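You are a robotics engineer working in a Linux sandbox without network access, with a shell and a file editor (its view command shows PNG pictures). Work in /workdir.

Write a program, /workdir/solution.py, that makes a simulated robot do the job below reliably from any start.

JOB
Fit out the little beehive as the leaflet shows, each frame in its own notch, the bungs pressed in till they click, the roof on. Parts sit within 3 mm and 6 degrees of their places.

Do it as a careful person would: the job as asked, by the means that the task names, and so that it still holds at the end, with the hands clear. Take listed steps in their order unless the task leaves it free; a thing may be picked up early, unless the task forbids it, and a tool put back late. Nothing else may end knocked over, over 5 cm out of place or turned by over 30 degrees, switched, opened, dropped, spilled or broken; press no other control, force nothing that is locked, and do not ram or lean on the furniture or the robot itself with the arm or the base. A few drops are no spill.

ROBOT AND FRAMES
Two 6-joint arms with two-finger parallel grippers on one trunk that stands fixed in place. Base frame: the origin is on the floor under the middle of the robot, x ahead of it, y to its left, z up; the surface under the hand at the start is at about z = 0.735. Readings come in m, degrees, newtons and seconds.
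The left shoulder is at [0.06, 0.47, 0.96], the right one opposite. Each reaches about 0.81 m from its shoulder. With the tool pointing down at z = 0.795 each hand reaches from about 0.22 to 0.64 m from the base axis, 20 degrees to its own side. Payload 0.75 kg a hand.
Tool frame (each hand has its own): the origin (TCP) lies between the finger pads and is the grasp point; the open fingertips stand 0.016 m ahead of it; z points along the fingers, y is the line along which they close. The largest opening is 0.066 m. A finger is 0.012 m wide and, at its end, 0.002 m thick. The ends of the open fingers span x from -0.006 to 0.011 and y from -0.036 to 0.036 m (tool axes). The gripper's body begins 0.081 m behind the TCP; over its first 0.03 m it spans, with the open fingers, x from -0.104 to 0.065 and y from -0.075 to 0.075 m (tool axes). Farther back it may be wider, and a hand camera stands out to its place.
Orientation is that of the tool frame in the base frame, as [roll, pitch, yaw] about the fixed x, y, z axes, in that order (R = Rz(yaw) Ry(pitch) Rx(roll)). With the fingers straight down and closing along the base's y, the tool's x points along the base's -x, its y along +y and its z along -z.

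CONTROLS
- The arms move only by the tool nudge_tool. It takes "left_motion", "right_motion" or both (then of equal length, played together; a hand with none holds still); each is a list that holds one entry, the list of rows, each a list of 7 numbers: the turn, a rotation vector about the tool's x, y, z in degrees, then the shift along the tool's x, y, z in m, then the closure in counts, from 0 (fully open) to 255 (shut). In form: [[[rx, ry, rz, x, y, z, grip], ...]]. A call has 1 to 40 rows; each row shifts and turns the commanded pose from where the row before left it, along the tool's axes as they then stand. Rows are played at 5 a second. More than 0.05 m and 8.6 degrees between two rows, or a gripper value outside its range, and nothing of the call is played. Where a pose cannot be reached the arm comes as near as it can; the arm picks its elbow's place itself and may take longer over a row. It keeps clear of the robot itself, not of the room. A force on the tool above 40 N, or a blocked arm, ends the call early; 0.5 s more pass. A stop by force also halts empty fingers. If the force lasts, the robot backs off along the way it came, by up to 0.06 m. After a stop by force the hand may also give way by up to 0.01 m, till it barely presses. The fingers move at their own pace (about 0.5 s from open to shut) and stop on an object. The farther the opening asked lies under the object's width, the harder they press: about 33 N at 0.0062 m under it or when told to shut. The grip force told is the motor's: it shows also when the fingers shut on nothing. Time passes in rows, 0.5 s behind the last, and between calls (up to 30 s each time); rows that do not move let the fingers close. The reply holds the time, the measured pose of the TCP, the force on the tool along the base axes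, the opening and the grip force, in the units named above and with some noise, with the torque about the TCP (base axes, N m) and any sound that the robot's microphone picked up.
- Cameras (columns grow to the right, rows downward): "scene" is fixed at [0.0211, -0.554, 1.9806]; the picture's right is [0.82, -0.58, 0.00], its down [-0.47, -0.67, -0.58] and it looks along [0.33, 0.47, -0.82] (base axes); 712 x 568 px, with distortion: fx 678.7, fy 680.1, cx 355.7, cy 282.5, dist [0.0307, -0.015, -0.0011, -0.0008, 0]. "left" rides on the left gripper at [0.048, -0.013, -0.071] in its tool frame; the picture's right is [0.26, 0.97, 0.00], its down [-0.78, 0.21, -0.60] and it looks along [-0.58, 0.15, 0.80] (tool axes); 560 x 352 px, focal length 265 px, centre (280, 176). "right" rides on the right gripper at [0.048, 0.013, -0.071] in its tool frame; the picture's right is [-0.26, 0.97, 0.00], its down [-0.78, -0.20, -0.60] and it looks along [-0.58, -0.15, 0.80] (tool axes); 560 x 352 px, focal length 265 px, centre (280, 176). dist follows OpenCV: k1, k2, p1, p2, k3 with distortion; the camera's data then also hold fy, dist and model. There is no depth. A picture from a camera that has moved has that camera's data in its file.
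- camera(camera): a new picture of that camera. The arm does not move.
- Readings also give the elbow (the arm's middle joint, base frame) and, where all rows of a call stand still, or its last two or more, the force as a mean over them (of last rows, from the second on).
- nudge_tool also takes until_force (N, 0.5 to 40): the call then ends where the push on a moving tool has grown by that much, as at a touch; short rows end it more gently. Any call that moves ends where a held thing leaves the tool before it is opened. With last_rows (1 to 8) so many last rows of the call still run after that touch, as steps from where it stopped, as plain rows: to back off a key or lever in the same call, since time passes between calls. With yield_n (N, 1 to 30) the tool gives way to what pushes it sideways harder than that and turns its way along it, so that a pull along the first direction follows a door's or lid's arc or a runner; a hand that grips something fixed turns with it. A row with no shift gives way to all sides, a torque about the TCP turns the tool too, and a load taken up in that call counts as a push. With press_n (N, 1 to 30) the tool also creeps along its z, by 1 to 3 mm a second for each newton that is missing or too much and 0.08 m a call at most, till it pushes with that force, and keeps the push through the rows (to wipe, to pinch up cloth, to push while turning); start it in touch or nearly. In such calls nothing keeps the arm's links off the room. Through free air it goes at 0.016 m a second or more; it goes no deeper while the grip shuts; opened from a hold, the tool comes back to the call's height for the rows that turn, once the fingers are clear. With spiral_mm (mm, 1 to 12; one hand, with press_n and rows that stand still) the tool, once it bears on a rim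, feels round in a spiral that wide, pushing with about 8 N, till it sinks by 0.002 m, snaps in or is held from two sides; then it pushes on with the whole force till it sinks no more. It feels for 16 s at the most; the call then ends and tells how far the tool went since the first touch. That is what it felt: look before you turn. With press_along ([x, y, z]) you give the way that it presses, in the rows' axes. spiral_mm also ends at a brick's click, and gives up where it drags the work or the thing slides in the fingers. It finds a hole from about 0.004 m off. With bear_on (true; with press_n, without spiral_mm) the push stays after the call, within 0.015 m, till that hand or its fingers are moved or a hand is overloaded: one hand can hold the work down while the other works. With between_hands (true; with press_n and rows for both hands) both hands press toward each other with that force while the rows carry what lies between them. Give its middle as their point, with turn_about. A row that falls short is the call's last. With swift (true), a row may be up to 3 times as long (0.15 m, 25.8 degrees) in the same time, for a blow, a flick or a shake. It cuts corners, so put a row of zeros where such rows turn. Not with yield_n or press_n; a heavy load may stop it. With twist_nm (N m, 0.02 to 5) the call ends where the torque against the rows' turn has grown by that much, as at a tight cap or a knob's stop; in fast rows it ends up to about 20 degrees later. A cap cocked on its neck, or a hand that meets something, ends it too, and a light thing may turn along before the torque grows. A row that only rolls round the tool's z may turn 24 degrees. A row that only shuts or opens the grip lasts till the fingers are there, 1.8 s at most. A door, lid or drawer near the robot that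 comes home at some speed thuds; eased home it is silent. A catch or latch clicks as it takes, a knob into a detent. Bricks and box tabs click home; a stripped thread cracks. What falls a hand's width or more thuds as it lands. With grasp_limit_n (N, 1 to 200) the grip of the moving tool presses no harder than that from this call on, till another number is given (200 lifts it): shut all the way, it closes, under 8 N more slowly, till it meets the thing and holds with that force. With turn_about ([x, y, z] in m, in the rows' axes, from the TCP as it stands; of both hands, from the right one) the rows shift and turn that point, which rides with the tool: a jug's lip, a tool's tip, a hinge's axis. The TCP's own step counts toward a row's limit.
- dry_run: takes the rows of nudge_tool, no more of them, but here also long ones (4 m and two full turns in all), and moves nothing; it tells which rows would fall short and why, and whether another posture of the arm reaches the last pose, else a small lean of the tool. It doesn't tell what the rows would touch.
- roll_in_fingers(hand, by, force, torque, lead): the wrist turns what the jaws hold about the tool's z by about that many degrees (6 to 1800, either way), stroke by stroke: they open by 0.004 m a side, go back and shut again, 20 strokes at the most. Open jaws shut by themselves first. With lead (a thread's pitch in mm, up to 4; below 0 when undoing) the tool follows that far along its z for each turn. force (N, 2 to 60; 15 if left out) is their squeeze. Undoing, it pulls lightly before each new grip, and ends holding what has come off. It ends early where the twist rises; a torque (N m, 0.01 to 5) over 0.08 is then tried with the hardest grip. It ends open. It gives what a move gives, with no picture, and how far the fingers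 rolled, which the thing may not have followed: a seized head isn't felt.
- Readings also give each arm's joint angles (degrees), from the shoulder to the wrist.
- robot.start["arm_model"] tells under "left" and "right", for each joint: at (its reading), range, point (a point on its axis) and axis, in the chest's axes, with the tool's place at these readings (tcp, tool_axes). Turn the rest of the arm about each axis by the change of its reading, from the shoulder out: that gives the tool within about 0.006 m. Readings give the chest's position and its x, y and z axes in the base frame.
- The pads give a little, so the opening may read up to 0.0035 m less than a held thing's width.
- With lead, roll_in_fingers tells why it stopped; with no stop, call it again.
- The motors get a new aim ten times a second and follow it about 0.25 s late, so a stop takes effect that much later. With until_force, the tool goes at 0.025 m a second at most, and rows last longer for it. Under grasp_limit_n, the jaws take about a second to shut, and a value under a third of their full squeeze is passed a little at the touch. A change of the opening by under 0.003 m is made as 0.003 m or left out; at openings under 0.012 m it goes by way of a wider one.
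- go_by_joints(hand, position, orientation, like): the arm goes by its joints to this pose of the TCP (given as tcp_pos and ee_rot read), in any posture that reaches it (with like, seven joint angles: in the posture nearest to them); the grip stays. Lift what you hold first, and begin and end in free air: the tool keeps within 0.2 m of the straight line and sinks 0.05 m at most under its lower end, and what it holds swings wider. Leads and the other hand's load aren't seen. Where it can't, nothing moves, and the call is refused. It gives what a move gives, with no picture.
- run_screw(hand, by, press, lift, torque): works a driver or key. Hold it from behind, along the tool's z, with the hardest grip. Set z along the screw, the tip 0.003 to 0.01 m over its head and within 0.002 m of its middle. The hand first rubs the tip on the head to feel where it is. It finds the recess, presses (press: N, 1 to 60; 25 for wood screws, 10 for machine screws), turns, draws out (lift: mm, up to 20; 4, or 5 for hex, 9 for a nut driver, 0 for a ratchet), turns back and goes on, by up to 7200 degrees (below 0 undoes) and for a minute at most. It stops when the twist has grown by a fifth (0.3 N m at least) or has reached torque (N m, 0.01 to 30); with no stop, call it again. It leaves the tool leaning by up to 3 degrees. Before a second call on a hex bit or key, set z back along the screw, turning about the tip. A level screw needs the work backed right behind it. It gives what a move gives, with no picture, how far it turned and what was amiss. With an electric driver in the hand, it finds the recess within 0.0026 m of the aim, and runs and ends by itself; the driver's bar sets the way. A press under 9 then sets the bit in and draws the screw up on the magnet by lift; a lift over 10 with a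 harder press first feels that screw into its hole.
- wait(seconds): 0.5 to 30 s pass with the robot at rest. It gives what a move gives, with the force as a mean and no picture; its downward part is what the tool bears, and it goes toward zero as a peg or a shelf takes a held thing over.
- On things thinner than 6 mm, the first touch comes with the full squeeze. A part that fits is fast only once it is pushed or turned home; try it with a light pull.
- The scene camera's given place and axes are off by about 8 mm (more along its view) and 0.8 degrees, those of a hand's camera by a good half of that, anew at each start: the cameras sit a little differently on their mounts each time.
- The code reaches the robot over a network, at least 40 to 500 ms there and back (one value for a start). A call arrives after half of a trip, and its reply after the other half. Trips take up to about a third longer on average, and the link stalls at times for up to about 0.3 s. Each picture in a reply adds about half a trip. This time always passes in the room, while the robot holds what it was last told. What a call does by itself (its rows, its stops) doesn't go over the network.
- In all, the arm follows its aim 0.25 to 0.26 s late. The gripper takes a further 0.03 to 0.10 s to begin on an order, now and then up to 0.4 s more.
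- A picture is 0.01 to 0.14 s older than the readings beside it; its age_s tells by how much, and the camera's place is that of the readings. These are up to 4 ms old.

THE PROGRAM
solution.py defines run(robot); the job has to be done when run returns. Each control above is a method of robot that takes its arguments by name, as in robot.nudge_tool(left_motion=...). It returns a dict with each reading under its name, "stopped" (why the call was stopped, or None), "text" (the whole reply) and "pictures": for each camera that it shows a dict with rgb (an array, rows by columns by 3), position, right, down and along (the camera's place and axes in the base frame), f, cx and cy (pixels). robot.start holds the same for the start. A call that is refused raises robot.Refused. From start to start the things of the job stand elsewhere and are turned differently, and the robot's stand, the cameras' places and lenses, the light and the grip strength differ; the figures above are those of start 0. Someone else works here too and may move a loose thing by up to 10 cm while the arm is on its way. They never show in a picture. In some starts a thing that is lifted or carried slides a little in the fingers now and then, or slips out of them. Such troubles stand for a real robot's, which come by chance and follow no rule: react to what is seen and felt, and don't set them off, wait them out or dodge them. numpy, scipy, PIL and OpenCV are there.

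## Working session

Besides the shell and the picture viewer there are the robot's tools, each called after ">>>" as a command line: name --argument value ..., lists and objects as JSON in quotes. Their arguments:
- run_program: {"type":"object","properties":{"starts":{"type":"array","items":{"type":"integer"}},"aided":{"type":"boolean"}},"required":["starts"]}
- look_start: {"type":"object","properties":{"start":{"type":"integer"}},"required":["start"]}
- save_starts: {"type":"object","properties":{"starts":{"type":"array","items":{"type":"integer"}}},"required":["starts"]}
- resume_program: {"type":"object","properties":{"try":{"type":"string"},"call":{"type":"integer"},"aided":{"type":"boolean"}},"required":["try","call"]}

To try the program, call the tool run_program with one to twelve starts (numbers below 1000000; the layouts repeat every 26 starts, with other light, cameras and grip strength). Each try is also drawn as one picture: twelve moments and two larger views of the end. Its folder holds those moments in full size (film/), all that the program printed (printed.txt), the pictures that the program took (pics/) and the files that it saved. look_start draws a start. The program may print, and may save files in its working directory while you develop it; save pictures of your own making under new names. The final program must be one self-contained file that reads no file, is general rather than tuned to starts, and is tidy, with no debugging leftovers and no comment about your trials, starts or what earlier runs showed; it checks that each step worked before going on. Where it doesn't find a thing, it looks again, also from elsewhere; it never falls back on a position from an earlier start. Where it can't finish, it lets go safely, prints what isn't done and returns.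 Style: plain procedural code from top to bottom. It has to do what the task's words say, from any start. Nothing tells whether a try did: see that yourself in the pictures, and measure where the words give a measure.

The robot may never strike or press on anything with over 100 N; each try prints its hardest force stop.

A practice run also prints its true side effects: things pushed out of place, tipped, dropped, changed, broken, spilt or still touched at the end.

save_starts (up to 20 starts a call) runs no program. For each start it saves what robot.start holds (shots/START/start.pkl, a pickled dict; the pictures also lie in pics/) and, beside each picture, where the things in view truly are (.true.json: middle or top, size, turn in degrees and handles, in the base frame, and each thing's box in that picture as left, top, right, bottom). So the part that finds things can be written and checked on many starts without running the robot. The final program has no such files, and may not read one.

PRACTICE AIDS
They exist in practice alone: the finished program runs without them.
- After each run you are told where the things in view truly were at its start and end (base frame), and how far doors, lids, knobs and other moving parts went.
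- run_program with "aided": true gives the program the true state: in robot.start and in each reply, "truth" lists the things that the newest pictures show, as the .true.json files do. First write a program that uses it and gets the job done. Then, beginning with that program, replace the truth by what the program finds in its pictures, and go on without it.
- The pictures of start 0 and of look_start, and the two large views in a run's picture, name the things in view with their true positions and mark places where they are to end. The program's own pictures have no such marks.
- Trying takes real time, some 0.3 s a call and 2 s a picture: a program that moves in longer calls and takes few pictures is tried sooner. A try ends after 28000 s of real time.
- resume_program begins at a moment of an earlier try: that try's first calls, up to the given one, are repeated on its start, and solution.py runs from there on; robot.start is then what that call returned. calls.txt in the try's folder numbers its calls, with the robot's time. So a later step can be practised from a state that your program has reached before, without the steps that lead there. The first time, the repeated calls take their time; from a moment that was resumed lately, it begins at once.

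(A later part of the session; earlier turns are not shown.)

View /workdir/v/a.png

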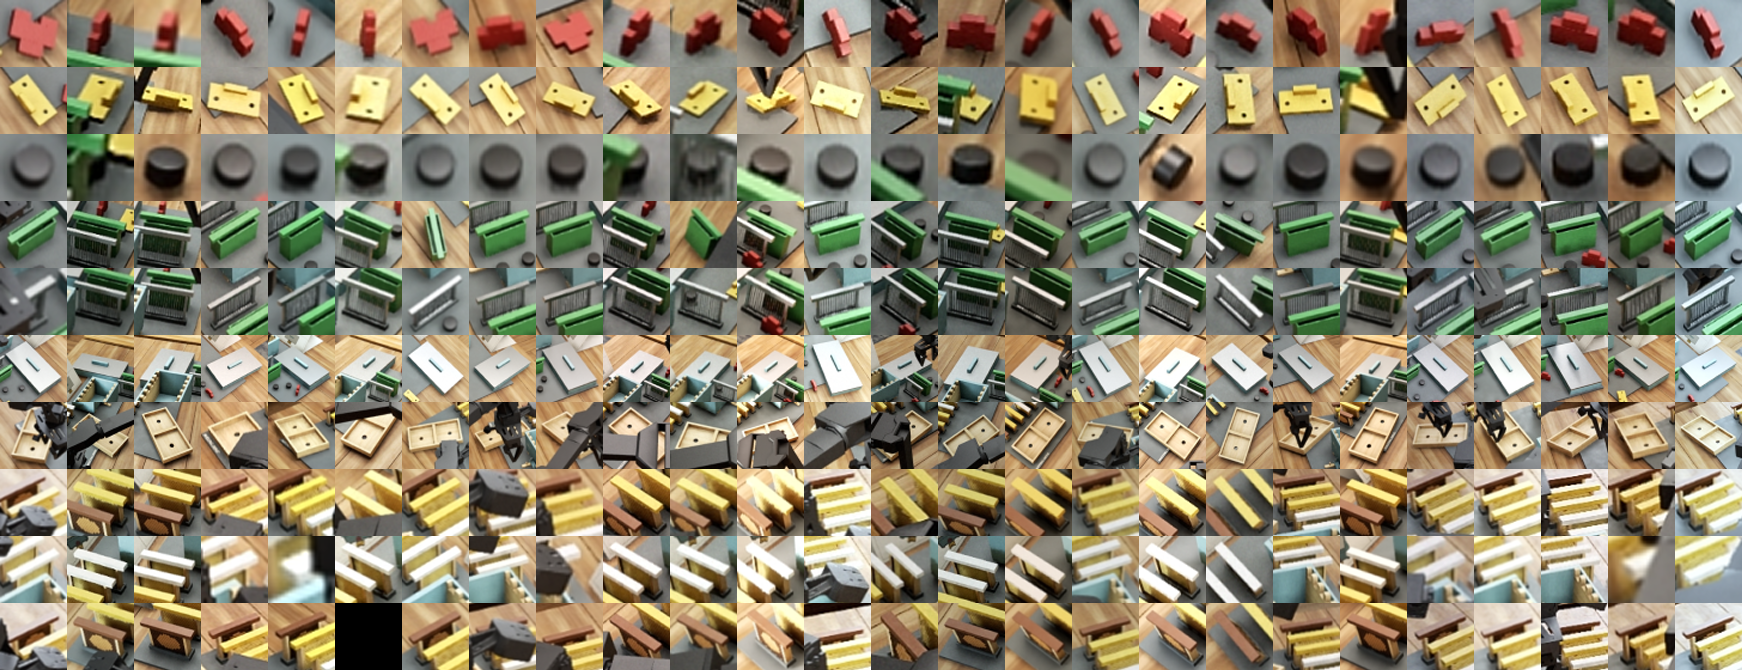

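```bash
cd /workdir && ls && cat mk.sh && cat src/a_geo.py src/b_models.py
```

```text
bundle.py
core.py
dbg.py
dyn.py
dyn2.py
dyn3.py
explore_head.py
fing.py
head2.py
head3.py
k0.py
kin.py
mk.sh
models.py
mont.py
pics
plot.py
runs
shots
show.py
solution.py
src
start0
t1.py
t10.py
t11.py
t12.py
t13.py
t14.py
t15.py
t16.py
t17.py
t18.py
t19.py
t2.py
t20.py
t21.py
t3.py
t4.py
t5.py
t6.py
t7.py
t8.py
t9.py
truth.py
v
vis.py
x1.py
x2.py
zoom.py
#!/bin/bash
# mk.sh [extra run file]: concatenates src parts
cd /workdir
cat src/[a-y]_*.py > core.py
if [ -n "$1" ]; then cat core.py dbg.py "$@" > solution.py; else cat core.py src/z_run.py > solution.py; fi
python3 -c "import ast;ast.parse(open('solution.py').read())"
"""Fits out the little beehive with two arms, guided by the cameras.

Every thing of the kit is a set of convex solids whose edges are fitted to the pictures. The hive
serves to calibrate both arms; then each part is found, gripped, measured in the fingers, put in
its place and checked there. Lengths are in m, those of the solids in mm, angles in degrees.
"""
import itertools

import cv2
import numpy as np
from scipy.spatial import ConvexHull, KDTree
from scipy.spatial.transform import Rotation

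random = np.random.default_rng(1)
X, Y, Z = np.eye(3)


# ---------------------------------------------------------------- poses

def turn(axis, degrees):
    """Rotation matrices about axis 0, 1 or 2."""
    angle = np.radians(degrees)
    i, j = (axis + 1) % 3, (axis + 2) % 3
    R = np.zeros(np.shape(angle) + (3, 3))
    R[..., axis, axis] = 1
    R[..., i, i] = R[..., j, j] = np.cos(angle)
    R[..., j, i], R[..., i, j] = np.sin(angle), -np.sin(angle)
    return R


def pose(R=np.eye(3), p=(0, 0, 0)):
    T = np.zeros(np.broadcast_shapes(R.shape[:-2], np.shape(p)[:-1]) + (4, 4))
    T[..., :3, :3], T[..., :3, 3], T[..., 3, 3] = R, p, 1
    return T


def shift(p):
    return pose(p=p)


def inverse(T):
    R = np.swapaxes(T[..., :3, :3], -1, -2)
    return pose(R, -(R @ T[..., :3, 3:])[..., 0])


def apply(T, points):
    return np.asarray(points) @ np.swapaxes(T[..., :3, :3], -1, -2) + T[..., None, :3, 3]


def as_pose(step):
    """The pose of a step: a shift and a rotation vector in radians."""
    return pose(Rotation.from_rotvec(step[..., 3:]).as_matrix(), step[..., :3])


def as_step(T):
    return np.concatenate([T[..., :3, 3], Rotation.from_matrix(T[..., :3, :3]).as_rotvec()], -1)


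def adjoint(T):
    """Carries a small step in the frame T over into the frame that T is given in."""
    R = T[:3, :3]
    return np.block([[R, np.cross(T[:3, 3], R.T).T], [0 * R, R]])


def spread(mm, degrees):
    """Standard deviations of a step."""
    return np.r_[np.broadcast_to(mm, 3) / 1000, np.radians(np.broadcast_to(degrees, 3))]


def covariance(mm, degrees, frame=np.eye(4)):
    """Covariance of a step whose deviations are given in another frame."""
    root = adjoint(frame) * spread(mm, degrees)
    return root @ root.T


def between(start, end, count):
    """Poses along the straight way from start to end, the start left out."""
    return start @ as_pose(np.linspace(0, 1, count + 1)[1:, None] * as_step(inverse(start) @ end))


def apart(A, B):
    """Distance and angle between two poses."""
    step = as_step(inverse(A) @ B)
    return np.linalg.norm(step[..., :3], axis=-1), np.degrees(np.linalg.norm(step[..., 3:], axis=-1))


# ---------------------------------------------------------------- shapes of the kit

def box(x0, x1, y0, y1, z0, z1):
    return np.array([[x, y, z] for x in (x0, x1) for y in (y0, y1) for z in (z0, z1)], float)


def bevelled(x0, x1, y0, y1, z0, z1, by):
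    return np.vstack([box(x0, x1, y0, y1, z0, z1 - by), box(x0 + by, x1 - by, y0 + by, y1 - by, z0, z1)])


def rounded(x0, x1, y0, y1, z0, z1, by):
    return np.vstack([box(x0, x1, y0 + by, y1 - by, z0 + by, z1 - by), box(x0 + by, x1 - by, y0, y1, z0 + by, z1 - by),
                      box(x0 + by, x1 - by, y0 + by, y1 - by, z0, z1)])


def ring(x, y, z, radius, count=24):
    angle = np.arange(count) * 2 * np.pi / count
    return np.c_[x + radius * np.cos(angle), y + radius * np.sin(angle), np.full(count, z)]


def turned(x, y, profile, count=24):
    return np.vstack([ring(x, y, z, radius, count) for z, radius in profile])


def mirrored(axis, *solids):
    flip = 1 - 2 * np.eye(3)[axis]
    return list(solids) + [(stuff, corners * flip) for stuff, corners in solids]


NOTCHES = [(97, 19.1), (63, 19.1), (29, 19.1), (-5, 19.1), (-39, 19.1), (-66, 11.1), (-95, 15.1)]


def hive_solids():
    """The hive: x leads from its entrance to its back, z up from its feet."""
    solids = [('teal', box(-66, 66, -127, 127, 13.6, 23.4)), ('teal', rounded(-85, -60, -40.2, 40.2, 12, 21.8, 2)),
              ('black', box(-66.3, -66, -20, 20, 21.8, 33.8))]
    solids += mirrored(0, ('teal', box(59.9, 66, -114.9, 114.9, 23.4, 116.1)),
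                       ('wood', box(49.8, 59.9, -114.9, 114.9, 23.4, 98.9)))
    solids += mirrored(1, ('teal', box(-66, 66, 114.9, 127, 23.4, 116.1)),
                       ('metal', box(-81.6, -66, 25.8, 31, 21.8, 39.8)),
                       ('metal', box(-81.6, -79.1, 18, 25.8, 21.8, 39.8)),
                       ('wood', rounded(-124.2, -60, 19.9, 36.2, 2, 11.8, 2)),
                       ('peg', turned(-101, 28, [(11.8, 2.9), (23.8, 2.9), (24.9, 2)], 12)),
                       *mirrored(0, ('wood', box(48, 62.5, 100.5, 116.8, 0, 13.6))))
    edges = [114.9] + [y + side * width / 2 for y, width in NOTCHES for side in (1, -1)] + [-114.9]
    for high, low in zip(edges[::2], edges[1::2]):
        crest = box(49.8, 59.9, low + (low > -114), high - (high < 114), 115, 117)
        solids += mirrored(0, ('wood', np.vstack([box(49.8, 59.9, low, high, 98.9, 115), crest])))
    return solids


def frame_solids(comb):
    return [('bar', box(-59, 59, -9, 9, 71, 82)), ('comb', box(-39, 39, -comb, comb, 7, 71)),
            ('wood', box(-39, 39, -8, 8, 0, 7))] + mirrored(0, ('wood', box(39, 45.5, -8, 8, 0, 71)))


def holder_solids(x, y, height):
    return (mirrored(1, ('holder', box(-x, x, y - 3.3, y, 0, height)))
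            + mirrored(0, ('holder', box(x - 3.3, x, 3.3 - y, y - 3.3, 0, height))))


def finger_solids(width):
    """The fingers in the tool's frame: a wedge, a bulge and a base each."""
    wedge = np.array([[8, 0.36, 16.2], [-1.55, 0.1, 15.6], [8, 1.85, 16.2], [-1.55, 1.6, 15.6],
                      [21, 7, -47], [-27.5, 7.2, -57], [21, 28.8, -47], [-27.5, 33, -57]])
    bulge = turned(14.5, -51.4, [(7.8, 12.9), (25, 12.9)], 16)[:, [0, 2, 1]]
    aside = Y * width * 500
    return mirrored(1, ('wedge', wedge + aside), ('bulge', bulge + aside), ('base', box(-25, 24, 8, 25, -68, -54) + aside))


SOLIDS = {
    'hive': hive_solids(),
    'block': [('red', box(-6, 6, -25, 25, 8, 30)), ('red', bevelled(-6, 6, -13, 13, 30, 44, 1))]
    + mirrored(1, ('red', box(-6, 6, 6, 25, 0, 8))),
    'landing': [('yellow', box(-19.5, 19.5, -40, 40, 0, 7.6)), ('yellow', bevelled(-19.5, -9.5, -18, 18, 7.6, 19.6, 1))],
    'honey': frame_solids(8),
    'brood': frame_solids(8),
    'foundation': frame_solids(1.5),
    'excluder': [('metal', box(-59, 59, -5, 5, 76.5, 87)), ('metal', box(-42.3, 42.3, -3, 3, 0, 8))]
    + mirrored(0, ('metal', box(42.3, 48.2, -3, 3, 0, 76.5))),
    'feeder': [('green', box(-59, 59, -7, 7, 73.3, 84))] + mirrored(1, ('green', box(-46.8, 46.8, 13.8, 17, 0, 72.2)))
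    + mirrored(0, ('green', box(43.6, 46.8, -13.8, 13.8, 0, 72.2))),
    'crown': [('wood', box(-66, 66, -127, 127, 5, 10.6)), ('wood', box(-57.6, 57.6, -7, 7, 10.6, 27.8))]
    + mirrored(0, ('wood', box(57.6, 66, -127, 127, 10.6, 30))) + mirrored(1, ('wood', box(-57.6, 57.6, 118.4, 127, 10.6, 30))),
    'bung': [('black', turned(0, 0, [(7, 13), (8, 14), (21, 14), (22, 13)])), ('black', turned(0, 0, [(0, 8.5), (7, 8.5)]))],
    'roof': [('teal', box(-76, 76, -137, 137, 0, 42)), ('teal', bevelled(-8, 8, -45, 45, 42, 59, 2))],
    'frame holder': holder_solids(50, 12.8, 12),
    'excluder holder': holder_solids(51.6, 6.6, 10),
    'board': [('grey', box(-175, 155, -440, 440, -9, 0))],
    'table': [('wood', box(-2000, 2000, -2000, 2000, -500, -9))],
    'stand': [('black', box(-500, 180, -650, 650, 0, 840))],
    'leaflet': [('paper', box(0, 150, -235, 235, 0, 305))],
    'clutter': [('any', box(-400, 300, -700, 700, 0, 95))],
}
HOLES = {'landing': [ring(4, y, 7.6, 3.55, 16) for y in (-28, 28)], 'crown': [ring(0, y, 10.6, 9) for y in (-69.6, 69.6)]}


def build_model(solids, holes=(), gap=2.0):
    """Points along those edges of the solids that can show, and the solids' bounding planes."""
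    planes, edges = [], [(a, b, Z, Z, -1) for hole in holes for a, b in zip(hole, np.roll(hole, 1, 0))]
    for number, (_, corners) in enumerate(solids):
        hull = ConvexHull(corners)
        faces = hull.equations
        planes.append(faces[np.unique(faces.round(4) + 0.0, axis=0, return_index=True)[1]])
        for face, neighbours in enumerate(hull.neighbors):
            for corner, other in enumerate(neighbours):
                if other > face and faces[face, :3] @ faces[other, :3] < 0.9999:
                    ends = corners[np.delete(hull.simplices[face], corner)]
                    edges.append((*ends, faces[face, :3], faces[other, :3], number))
    start, end, first, second, solid = map(np.array, zip(*edges))
    length = np.linalg.norm(end - start, axis=1)
    count = np.maximum(1, np.round(length / gap)).astype(int)
    edge = np.repeat(np.arange(len(edges)), count)
    points = start[edge] + (end - start)[edge] * np.concatenate([(np.arange(n) + 0.5) / n for n in count])[:, None]
    first, second, solid = first[edge], second[edge], solid[edge]
    most = max(map(len, planes))
    planes = np.array([np.resize(faces, (most, 4)) for faces in planes])

    # An edge is gone where a solid of the same stuff continues one of its faces, or where it is buried.
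    ways = np.array([first - second, second - first, first + second])
    inside = np.array([(planes[..., :3] @ (points + 0.2 * way).T + planes[..., 3:]).max(1) < 0 for way in ways])
    inside &= np.arange(len(solids))[:, None] != solid
    beside = np.where(inside.any(1), inside.argmax(1), -1)
    filled = (beside >= 0).sum(0)
    stuff = np.array([name for name, _ in solids] + ['hole'])
    keep = (solid < 0) | (filled % 2 == 0) | ((filled == 1) & (stuff[beside[:2].max(0)] != stuff[solid]))
    outward = ways[np.where(beside[2] < 0, 2, np.where(beside[0] < 0, 0, 1)), np.arange(len(points))]
    samples = dict(points=points / 1000, along=((end - start) / count[:, None])[edge] / 1000, outward=outward / 4000,
                   first=first, second=second, stuff=stuff[solid], convex=(filled == 0) & (solid >= 0),
                   smooth=(solid >= 0) & ((first * second).sum(1) > 0.85))
    return dict({key: value[keep] for key, value in samples.items()}, planes=planes * [1, 1, 1, 0.001],
                boxes=np.array([[corners.min(0), corners.max(0)] for _, corners in solids]) / 1000)


def surface_points(solids, gap):
    """The solids' corners, and points on their faces about gap apart."""
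    points = []
    for _, corners in solids:
        triangles = corners[ConvexHull(corners).simplices]
        count = int(2 * np.ptp(corners, axis=0).max() / gap) + 1
        shares = np.array([(i, j, count - i - j) for i in range(count + 1) for j in range(count + 1 - i)]) / count
        dense = np.vstack([corners, *(shares @ triangles)])
        points += [corners[::len(corners) // 12 + 1], dense[np.unique(np.round(dense / gap), axis=0, return_index=True)[1]]]
    return np.unique(np.vstack(points), axis=0) / 1000


MODELS = {kind: build_model(solids, HOLES.get(kind, ()), 2.0 if kind not in ('table', 'stand', 'clutter') else 200)
          for kind, solids in SOLIDS.items()}
```

```bash
cd /workdir && cat src/c_vision.py src/d_arm.py
```

```text
# ---------------------------------------------------------------- fitting shapes to pictures

def project(picture, points):
    """Pixels of points that are given in the camera's frame."""
    depth = np.maximum(points[..., 2], 1e-3)
    x, y = points[..., 0] / depth, points[..., 1] / depth
    if picture.get('dist') is not None:
        k1, k2, p1, p2 = picture['dist'][:4]
        r = np.minimum(x * x + y * y, 1)
        radial = 1 + k1 * r + k2 * r * r
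        x, y = x * radial + 2 * p1 * x * y + p2 * (r + 2 * x * x), y * radial + p1 * (r + 2 * y * y) + 2 * p2 * x * y
    return np.stack([picture['f'] * x + picture['cx'], (picture.get('fy') or picture['f']) * y + picture['cy']], -1) - 0.5


def pixel_values(image, pixels, outside):
    column, row = np.moveaxis(np.round(pixels).astype(int), -1, 0)
    height, width = image.shape[:2]
    values = image[np.clip(row, 0, height - 1), np.clip(column, 0, width - 1)]
    values[(column < 2) | (column > width - 3) | (row < 2) | (row > height - 3)] = outside
    return values


def develop(shot):
    """A picture of the robot with what the fitting needs; 'view' takes points into the camera's frame."""
    axes = Rotation.from_matrix(np.array([shot['right'], shot['down'], shot['along']], float).T).as_matrix()
    return dict(shot, view=inverse(pose(axes, shot['position'])), hidden=np.zeros(shot['rgb'].shape[:2], bool),
                log=cv2.GaussianBlur(np.log(shot['rgb'].astype(np.float32) + 30), (0, 0), 0.7), screens=[])


def hide_fingers(picture, tool_in_camera, width):
    mask = np.zeros(picture['hidden'].shape, np.uint8)
    for _, corners in finger_solids(width):
        outline = np.clip(project(picture, apply(tool_in_camera, corners / 1000)), -9000, 9000)
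        cv2.fillConvexPoly(mask, cv2.convexHull(outline.round().astype(np.int32)), 1)
    picture['hidden'] = cv2.dilate(mask, np.ones((5, 5), np.uint8)) > 0


def screened(model, eye, points):
    """Which lines of sight from eye to the points pass through the model's solids."""
    planes = model['planes'].astype(np.float32)
    height = (planes[..., :3] @ eye.astype(np.float32) + planes[..., 3])[..., None]
    rise = planes[..., :3] @ (points - eye).T.astype(np.float32)
    crossing = -height / np.where(rise == 0, np.float32(1e-12), rise)
    return (np.where(rise < 0, crossing, 0).max(1) < np.where(rise >= 0, crossing, 1).min(1)).any(0)


def shown(picture, model, T, screens=(), in_view=True):
    """Edge points of the model at the pose T that the camera can see, about three pixels apart."""
    local = picture['view'] @ T
    eye = inverse(local)[:3, 3]
    points = apply(local, model['points'])
    pixels = project(picture, points)
    first, second = (((eye - model['points']) * model[face]).sum(1) > 0 for face in ('first', 'second'))
    good = (points[:, 2] > 0.015) & (~model['smooth'] | (first != second)) & (first | second | ~model['convex'])
    if in_view:
        good &= ~pixel_values(picture['hidden'], pixels, True)
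    index = np.flatnonzero(good)
    size = np.linalg.norm(project(picture, points[index] + model['along'][index] @ local[:3, :3].T) - pixels[index], axis=1)
    index = index[np.diff(np.floor(np.cumsum(np.minimum(size / 3, 1))), prepend=0) > 0]
    for other, place in [(model, T), *screens]:
        to_other = inverse(place) @ T
        index = index[~screened(other, apply(to_other, [eye])[0], apply(to_other, model['points'][index] + model['outward'][index]))]
    return index


def edge_offsets(picture, model, T, index, reach):
    """For each edge point: pixels to the nearest edge of the picture, its strength, and how a step of T moves the point."""
    local = picture['view'] @ T
    points = apply(local, model['points'][index])
    pixels = project(picture, points)
    tangent = project(picture, points + 0.1 * model['along'][index] @ local[:3, :3].T) - pixels
    tangent /= np.linalg.norm(tangent, axis=1, keepdims=True) + 1e-12
    normal = np.c_[-tangent[:, 1], tangent[:, 0]]
    slope = np.c_[normal, -(normal * points[:, :2]).sum(1) / points[:, 2]] * (picture['f'] / points[:, 2:]) @ local[:3, :3]
    ticks = np.arange(-reach - 1, reach + 1.01, 0.5)
    line = pixels[:, None] + ticks[:, None] * normal[:, None]
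    profile = sum(cv2.remap(picture['log'], (line + side * tangent[:, None]).astype(np.float32), None, cv2.INTER_LINEAR,
                            borderMode=cv2.BORDER_REPLICATE) for side in (-1.2, 0, 1.2))
    contrast = np.linalg.norm(profile[:, 2:] - profile[:, :-2], axis=2) / 3
    before, here, after, ticks = contrast[:, :-2], contrast[:, 1:-1], contrast[:, 2:], ticks[2:-2]
    peak = (here >= before) & (here > after) & (here > 0.03) & ~pixel_values(picture['hidden'], line[:, 2:-2], True)
    merit = peak * np.sqrt(np.minimum(here, 0.6)) * np.exp(-0.5 * (ticks / (0.6 * reach)) ** 2)
    best = np.arange(len(index)), merit.argmax(1)
    found = merit[best] > 0
    offset = ticks[best[1]] + 0.25 * (before - after)[best] / np.minimum((before - 2 * here + after)[best], -1e-6)
    return found * offset, found * np.minimum(here[best] / 0.15, 1), np.c_[slope, np.cross(model['points'][index], slope)]


def refine(views, T, expected, doubt, reaches=(8, 5, 3, 2, 2)):
    """Fits a pose to the edges in views (picture, model, screens), given what was expected and with what covariance."""
    prior = np.linalg.inv(doubt)
    for number, reach in enumerate(reaches):
        if number % 2 == 0:
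            indices = [shown(picture, model, T, screens) for picture, model, screens in views]
        found = [edge_offsets(picture, model, T, index, reach) for (picture, model, _), index in zip(views, indices) if len(index)]
        if not found:
            return dict(pose=expected, doubt=doubt, score=0.0, count=0, strain=0.0)
        offset, strength, jacobian = map(np.concatenate, zip(*found))
        away, step = as_step(inverse(expected) @ T), np.zeros(6)
        for scale in (0.5, 0.5, 0.3, 0.3):
            weight = strength / (1 + ((offset - jacobian @ step) / (scale * reach)) ** 2) ** 2 * 2 / reach ** 2
            information = jacobian.T * weight @ jacobian + prior
            step = np.linalg.solve(information, jacobian.T * weight @ offset - prior @ away)
        T = T @ as_pose(step)
    score = np.mean(strength * np.exp(-0.5 * ((offset - jacobian @ step) / 0.8) ** 2))
    return dict(pose=T, doubt=np.linalg.inv(information), score=score, count=len(offset), strain=(away + step) @ prior @ (away + step))


def edge_maps(picture, blur):
    """How near each pixel lies to an edge, for each of twelve directions."""
    if ('edges', blur) not in picture:
        across, down = cv2.Sobel(picture['log'], -1, 1, 0) / 8, cv2.Sobel(picture['log'], -1, 0, 1) / 8
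        a, b, c = (across * across).sum(2), (down * down).sum(2), (across * down).sum(2)
        strength, angle = np.clip((np.sqrt(a + b) - 0.02) / 0.1, 0, 1) * ~picture['hidden'], np.arctan2(2 * c, a - b)
        disc = cv2.getStructuringElement(cv2.MORPH_ELLIPSE, (2 * blur + 1, 2 * blur + 1))
        maps = [cv2.GaussianBlur(strength * np.maximum(np.cos(angle - k * np.float32(np.pi / 6)), 0) ** 6, (0, 0), 0.8) for k in range(12)]
        maps = np.dstack([cv2.GaussianBlur(cv2.dilate(one, disc), (0, 0), 0.6 * blur) for one in maps])
        maps[picture['hidden']] = maps[:2] = maps[-2:] = maps[:, :2] = maps[:, -2:] = 0.2
        picture['edges', blur] = maps
    return picture['edges', blur]


def rough_scores(picture, model, poses, index, blur):
    """How well these edge points lie on the picture's edges, for many poses."""
    maps, scores = edge_maps(picture, blur), []
    index = index[::len(index) // 90 + 1]
    for first in range(0, len(poses), 4000):
        local = (picture['view'] @ poses[first:first + 4000]).astype(np.float32)
        pixels = project(picture, apply(local, model['points'][index].astype(np.float32)))
        tangent = project(picture, apply(local, (model['points'] + model['along'])[index].astype(np.float32))) - pixels
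        direction = np.round(np.arctan2(tangent[..., 0], -tangent[..., 1]) * (12 / np.pi)).astype(int) % 12
        column, row = (np.clip(pixels[..., k] + 0.5, 0, maps.shape[1 - k] - 1).astype(int) for k in (0, 1))
        scores.append(maps[row, column, direction].sum(1) / max(len(index), 1))
    return np.concatenate(scores)


def search(views, expected, doubt, tries=3000, keep=5):
    """Like refine, but it first tries many poses that the covariance allows."""
    poses = expected @ as_pose(random.normal(size=(tries, 6)) @ np.linalg.cholesky(doubt).T)
    scores = sum(rough_scores(picture, model, poses, shown(picture, model, expected, screens), 4) for picture, model, screens in views)
    starts = [expected, *poses[np.argsort(-scores)[:keep]]]
    return max((refine(views, start, expected, doubt, (10, 8, 5, 3, 2, 2)) for start in starts),
               key=lambda fit: (fit['score'] - 0.3) * fit['count'] - fit['strain'] / 2)


# ---------------------------------------------------------------- the arms

HANDS = ('left', 'right')
OTHER = {'left': 'right', 'right': 'left'}
SIDE = {'left': -1, 'right': 1}
UPPER_ARM, FOREARM, TOOL = np.array([0.06, 0, 0.2999]), 0.3, 0.19973
STRAIGHT = np.degrees(np.arctan2(UPPER_ARM[0], UPPER_ARM[2]))
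LOWEST, HIGHEST = np.array([-175, -104, 15, -175, 8, -175]), np.array([175, 70, 178, 175, 126, 175])
OPEN = 0.066
arms = {}


def shoulder(hand):
    return np.array([0.06, -0.47 * SIDE[hand], 0.96])


def linkage(hand, q):
    """Elbow, wrist and tool pose that an arm without faults has at the joint angles q."""
    q = np.moveaxis(q, -1, 0)
    upper = turn(2, SIDE[hand] * q[0]) @ turn(1, q[1])
    lower = upper @ turn(1, q[2])
    elbow = shoulder(hand) + upper @ UPPER_ARM
    wrist = elbow + FOREARM * lower[..., 2]
    R = lower @ turn(2, SIDE[hand] * q[3]) @ turn(1, q[4]) @ turn(2, SIDE[hand] * q[5])
    return elbow, wrist, pose(R, wrist + TOOL * R[..., 2])


def tool_pose(hand, q=None):
    """Where the tool truly is when the joints read q, or as they read now."""
    arm = arms[hand]
    return arm['base'] @ linkage(hand, (arm['q'] if q is None else q) + arm['offsets'])[2] @ arm['flange']


def joints_for(hand, T):
    """Joint readings that bring the tool truly to the poses T; a straight elbow means out of reach."""
    arm = arms[hand]
    T = inverse(arm['base']) @ T @ inverse(arm['flange'])
    x, y, z = np.moveaxis(T[..., :3, 3] - TOOL * T[..., :3, 2] - shoulder(hand), -1, 0)
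    upper, square = np.linalg.norm(UPPER_ARM), x * x + y * y + z * z
    bend = np.arccos(np.clip((square - upper ** 2 - FOREARM ** 2) / (2 * upper * FOREARM), -1, 1))
    lift = np.arctan2(np.hypot(x, y), z) - np.arctan2(FOREARM * np.sin(bend), upper + FOREARM * np.cos(bend))
    waist = np.arctan2(y, x)
    M = np.swapaxes(turn(2, np.degrees(waist)) @ turn(1, np.degrees(lift + bend)), -1, -2) @ T[..., :3, :3]
    q = np.degrees(np.stack([waist, lift, bend, np.arctan2(M[..., 1, 2], M[..., 0, 2]), np.arccos(np.clip(M[..., 2, 2], -1, 1)),
                             np.arctan2(M[..., 2, 1], -M[..., 2, 0])], -1))
    return q * [SIDE[hand], 1, 1, SIDE[hand], 1, SIDE[hand]] + [0, -STRAIGHT, STRAIGHT, 0, 0, 0] - arm['offsets']


def joint_room(q):
    """Degrees left to the nearest limit of a joint."""
    return np.minimum(q - LOWEST, HIGHEST - q).min(-1)


def derivative(function, values, size=0.01):
    """Steps in its own frame that the pose function(values) makes for a change of each value."""
    back = inverse(function(values))
    return np.array([as_step(back @ function(values + size * unit)) for unit in np.eye(len(values))]).T / size


def note_pose(hand, read):
    """Sharpens the coarse joint readings with the finer reading of the tool's pose."""
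    arm, noise = arms[hand], spread(0.1, 0.05)
    jacobian = derivative(lambda q: linkage(hand, q)[2], arm['q']) / noise[:, None]
    miss = as_step(inverse(linkage(hand, arm['q'])[2]) @ read) / noise
    arm['q'] = arm['q'] + np.linalg.solve(jacobian.T @ jacobian + np.eye(6) / 0.06 ** 2, jacobian.T @ miss)


def read_pose(hand, reply):
    return pose(Rotation.from_euler('xyz', reply[hand + '_ee_rot'], degrees=True).as_matrix(), reply[hand + '_tcp_pos'])


def note_readings(reply):
    for hand, arm in arms.items():
        arm['q'], arm['width'] = np.delete(reply[hand + '_joint angles'], 2), reply[hand + '_grip_width']
        note_pose(hand, read_pose(hand, reply))
    return reply


def lag(hand, q, way):
    """How far the soft joints rest from their command after moving this way (1, -1, or 0 for the middle)."""
    T = linkage(hand, q)[2]
    lever = np.hypot(*(T[:3, 3] - 0.12 * T[:3, 2] - shoulder(hand))[:2])
    forward = np.array([-0.1, 1.3 * lever - 0.45, -0.2, -0.15, -0.05, -0.15])
    backward = np.array([0.1, 5.4 * lever - 0.05, 0.75, 0.15, 0.35, 0.15])
    return (forward + backward + way * (forward - backward)) / 2


def grip_counts(width):
    return int(round(255 * (1 - np.clip(width / OPEN, 0, 1))))


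def send(robot, hand, commands, **options):
    """Leads the arm's command through these joint angles, a row each, or more where a row would be too long."""
    arm, rows, reached = arms[hand], [], []
    for command in commands:
        start = reached[-1] if reached else arm['command']
        length, angle = apart(linkage(hand, start)[2], linkage(hand, command)[2])
        count = int(max(length / 0.04, angle / 7, np.abs(command - start).max() / 9)) + 1
        way = np.linspace(start, command, count + 1)
        poses = linkage(hand, way)[2]
        steps = as_step(inverse(poses[:-1]) @ poses[1:])
        rows += np.c_[np.degrees(steps[:, 3:]), steps[:, :3], np.full(count, grip_counts(arm['grip']))].tolist()
        reached += list(way[1:])
    arm['sounds'] = ''
    for first in range(0, len(rows), 40):
        reply = note_readings(robot.nudge_tool(**{hand + '_motion': [rows[first:first + 40]]}, **options))
        arm['command'] = reached[:first + 40][-1]
        arm['sounds'] += str(reply.get('sounds') or reply['text'])
        if reply['stopped']:
            arm['command'] = arm['q'] - lag(hand, arm['q'], 0)
            return False
    return True


def follow(robot, hand, path, touching=False):
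    """Moves the joints along a path, taking up their play wherever one of them turns back."""
    arm = arms[hand]
    before = last = arm['q']
    behind, way, commands = before - arm['command'], np.zeros(6), []
    for q in path:
        way = np.where(np.abs(q - last) > 0.02, np.sign(q - last), way)
        needed = np.where(way != 0, lag(hand, q, way), behind)
        if np.abs(needed - behind).max() > 0.6:
            commands.append(last - behind - 0.9 * (needed - behind))
        commands.append(q - needed)
        last, behind = q, needed
    done = send(robot, hand, commands)
    if done and not touching:
        behind = arm['q'] - arm['command']
        possible = np.clip(behind, lag(hand, arm['q'], 1), lag(hand, arm['q'], -1))
        moved = (way != 0) & (np.ptp(np.vstack([before, path[:-1], arm['q']]), axis=0) > 0.1)
        arm['command'] = arm['command'] + 0.8 * (behind - np.where(moved, lag(hand, arm['q'], way), possible))
    return done


def eased(start, end, hand):
    """Joint angles from start to end, slow at both ends."""
    length, angle = apart(tool_pose(hand, start), tool_pose(hand, end))
    count = int(max(length / 0.028, angle / 5, np.abs(end - start).max() / 5.5)) + 2
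    return start + (end - start) * (1 - np.cos(np.linspace(0, np.pi, count + 1)[1:, None])) / 2


def slide(robot, hand, target, pace=0.008, touching=False):
    """Moves the tool straight to a pose near by."""
    start = tool_pose(hand)
    length, angle = apart(start, target)
    path = joints_for(hand, between(start, target, int(max(length / pace, angle / 3)) + 1))
    return follow(robot, hand, np.clip(path, LOWEST, HIGHEST), touching)


def set_grip(robot, hand, width, **options):
    arms[hand]['grip'] = width
    return send(robot, hand, [arms[hand]['command']], **options)


def start_arms(robot):
    for hand in HANDS:
        camera = inverse(develop(robot.start['pictures'][hand])['view'] @ read_pose(hand, robot.start))
        arms[hand] = dict(base=np.eye(4), offsets=np.zeros(6), flange=np.eye(4), given_camera=camera, camera=camera,
                          grip=OPEN, held=None)
    note_readings(robot.start)
    for hand, arm in arms.items():
        arm['command'] = arm['q'] - lag(hand, arm['q'], 0)
```

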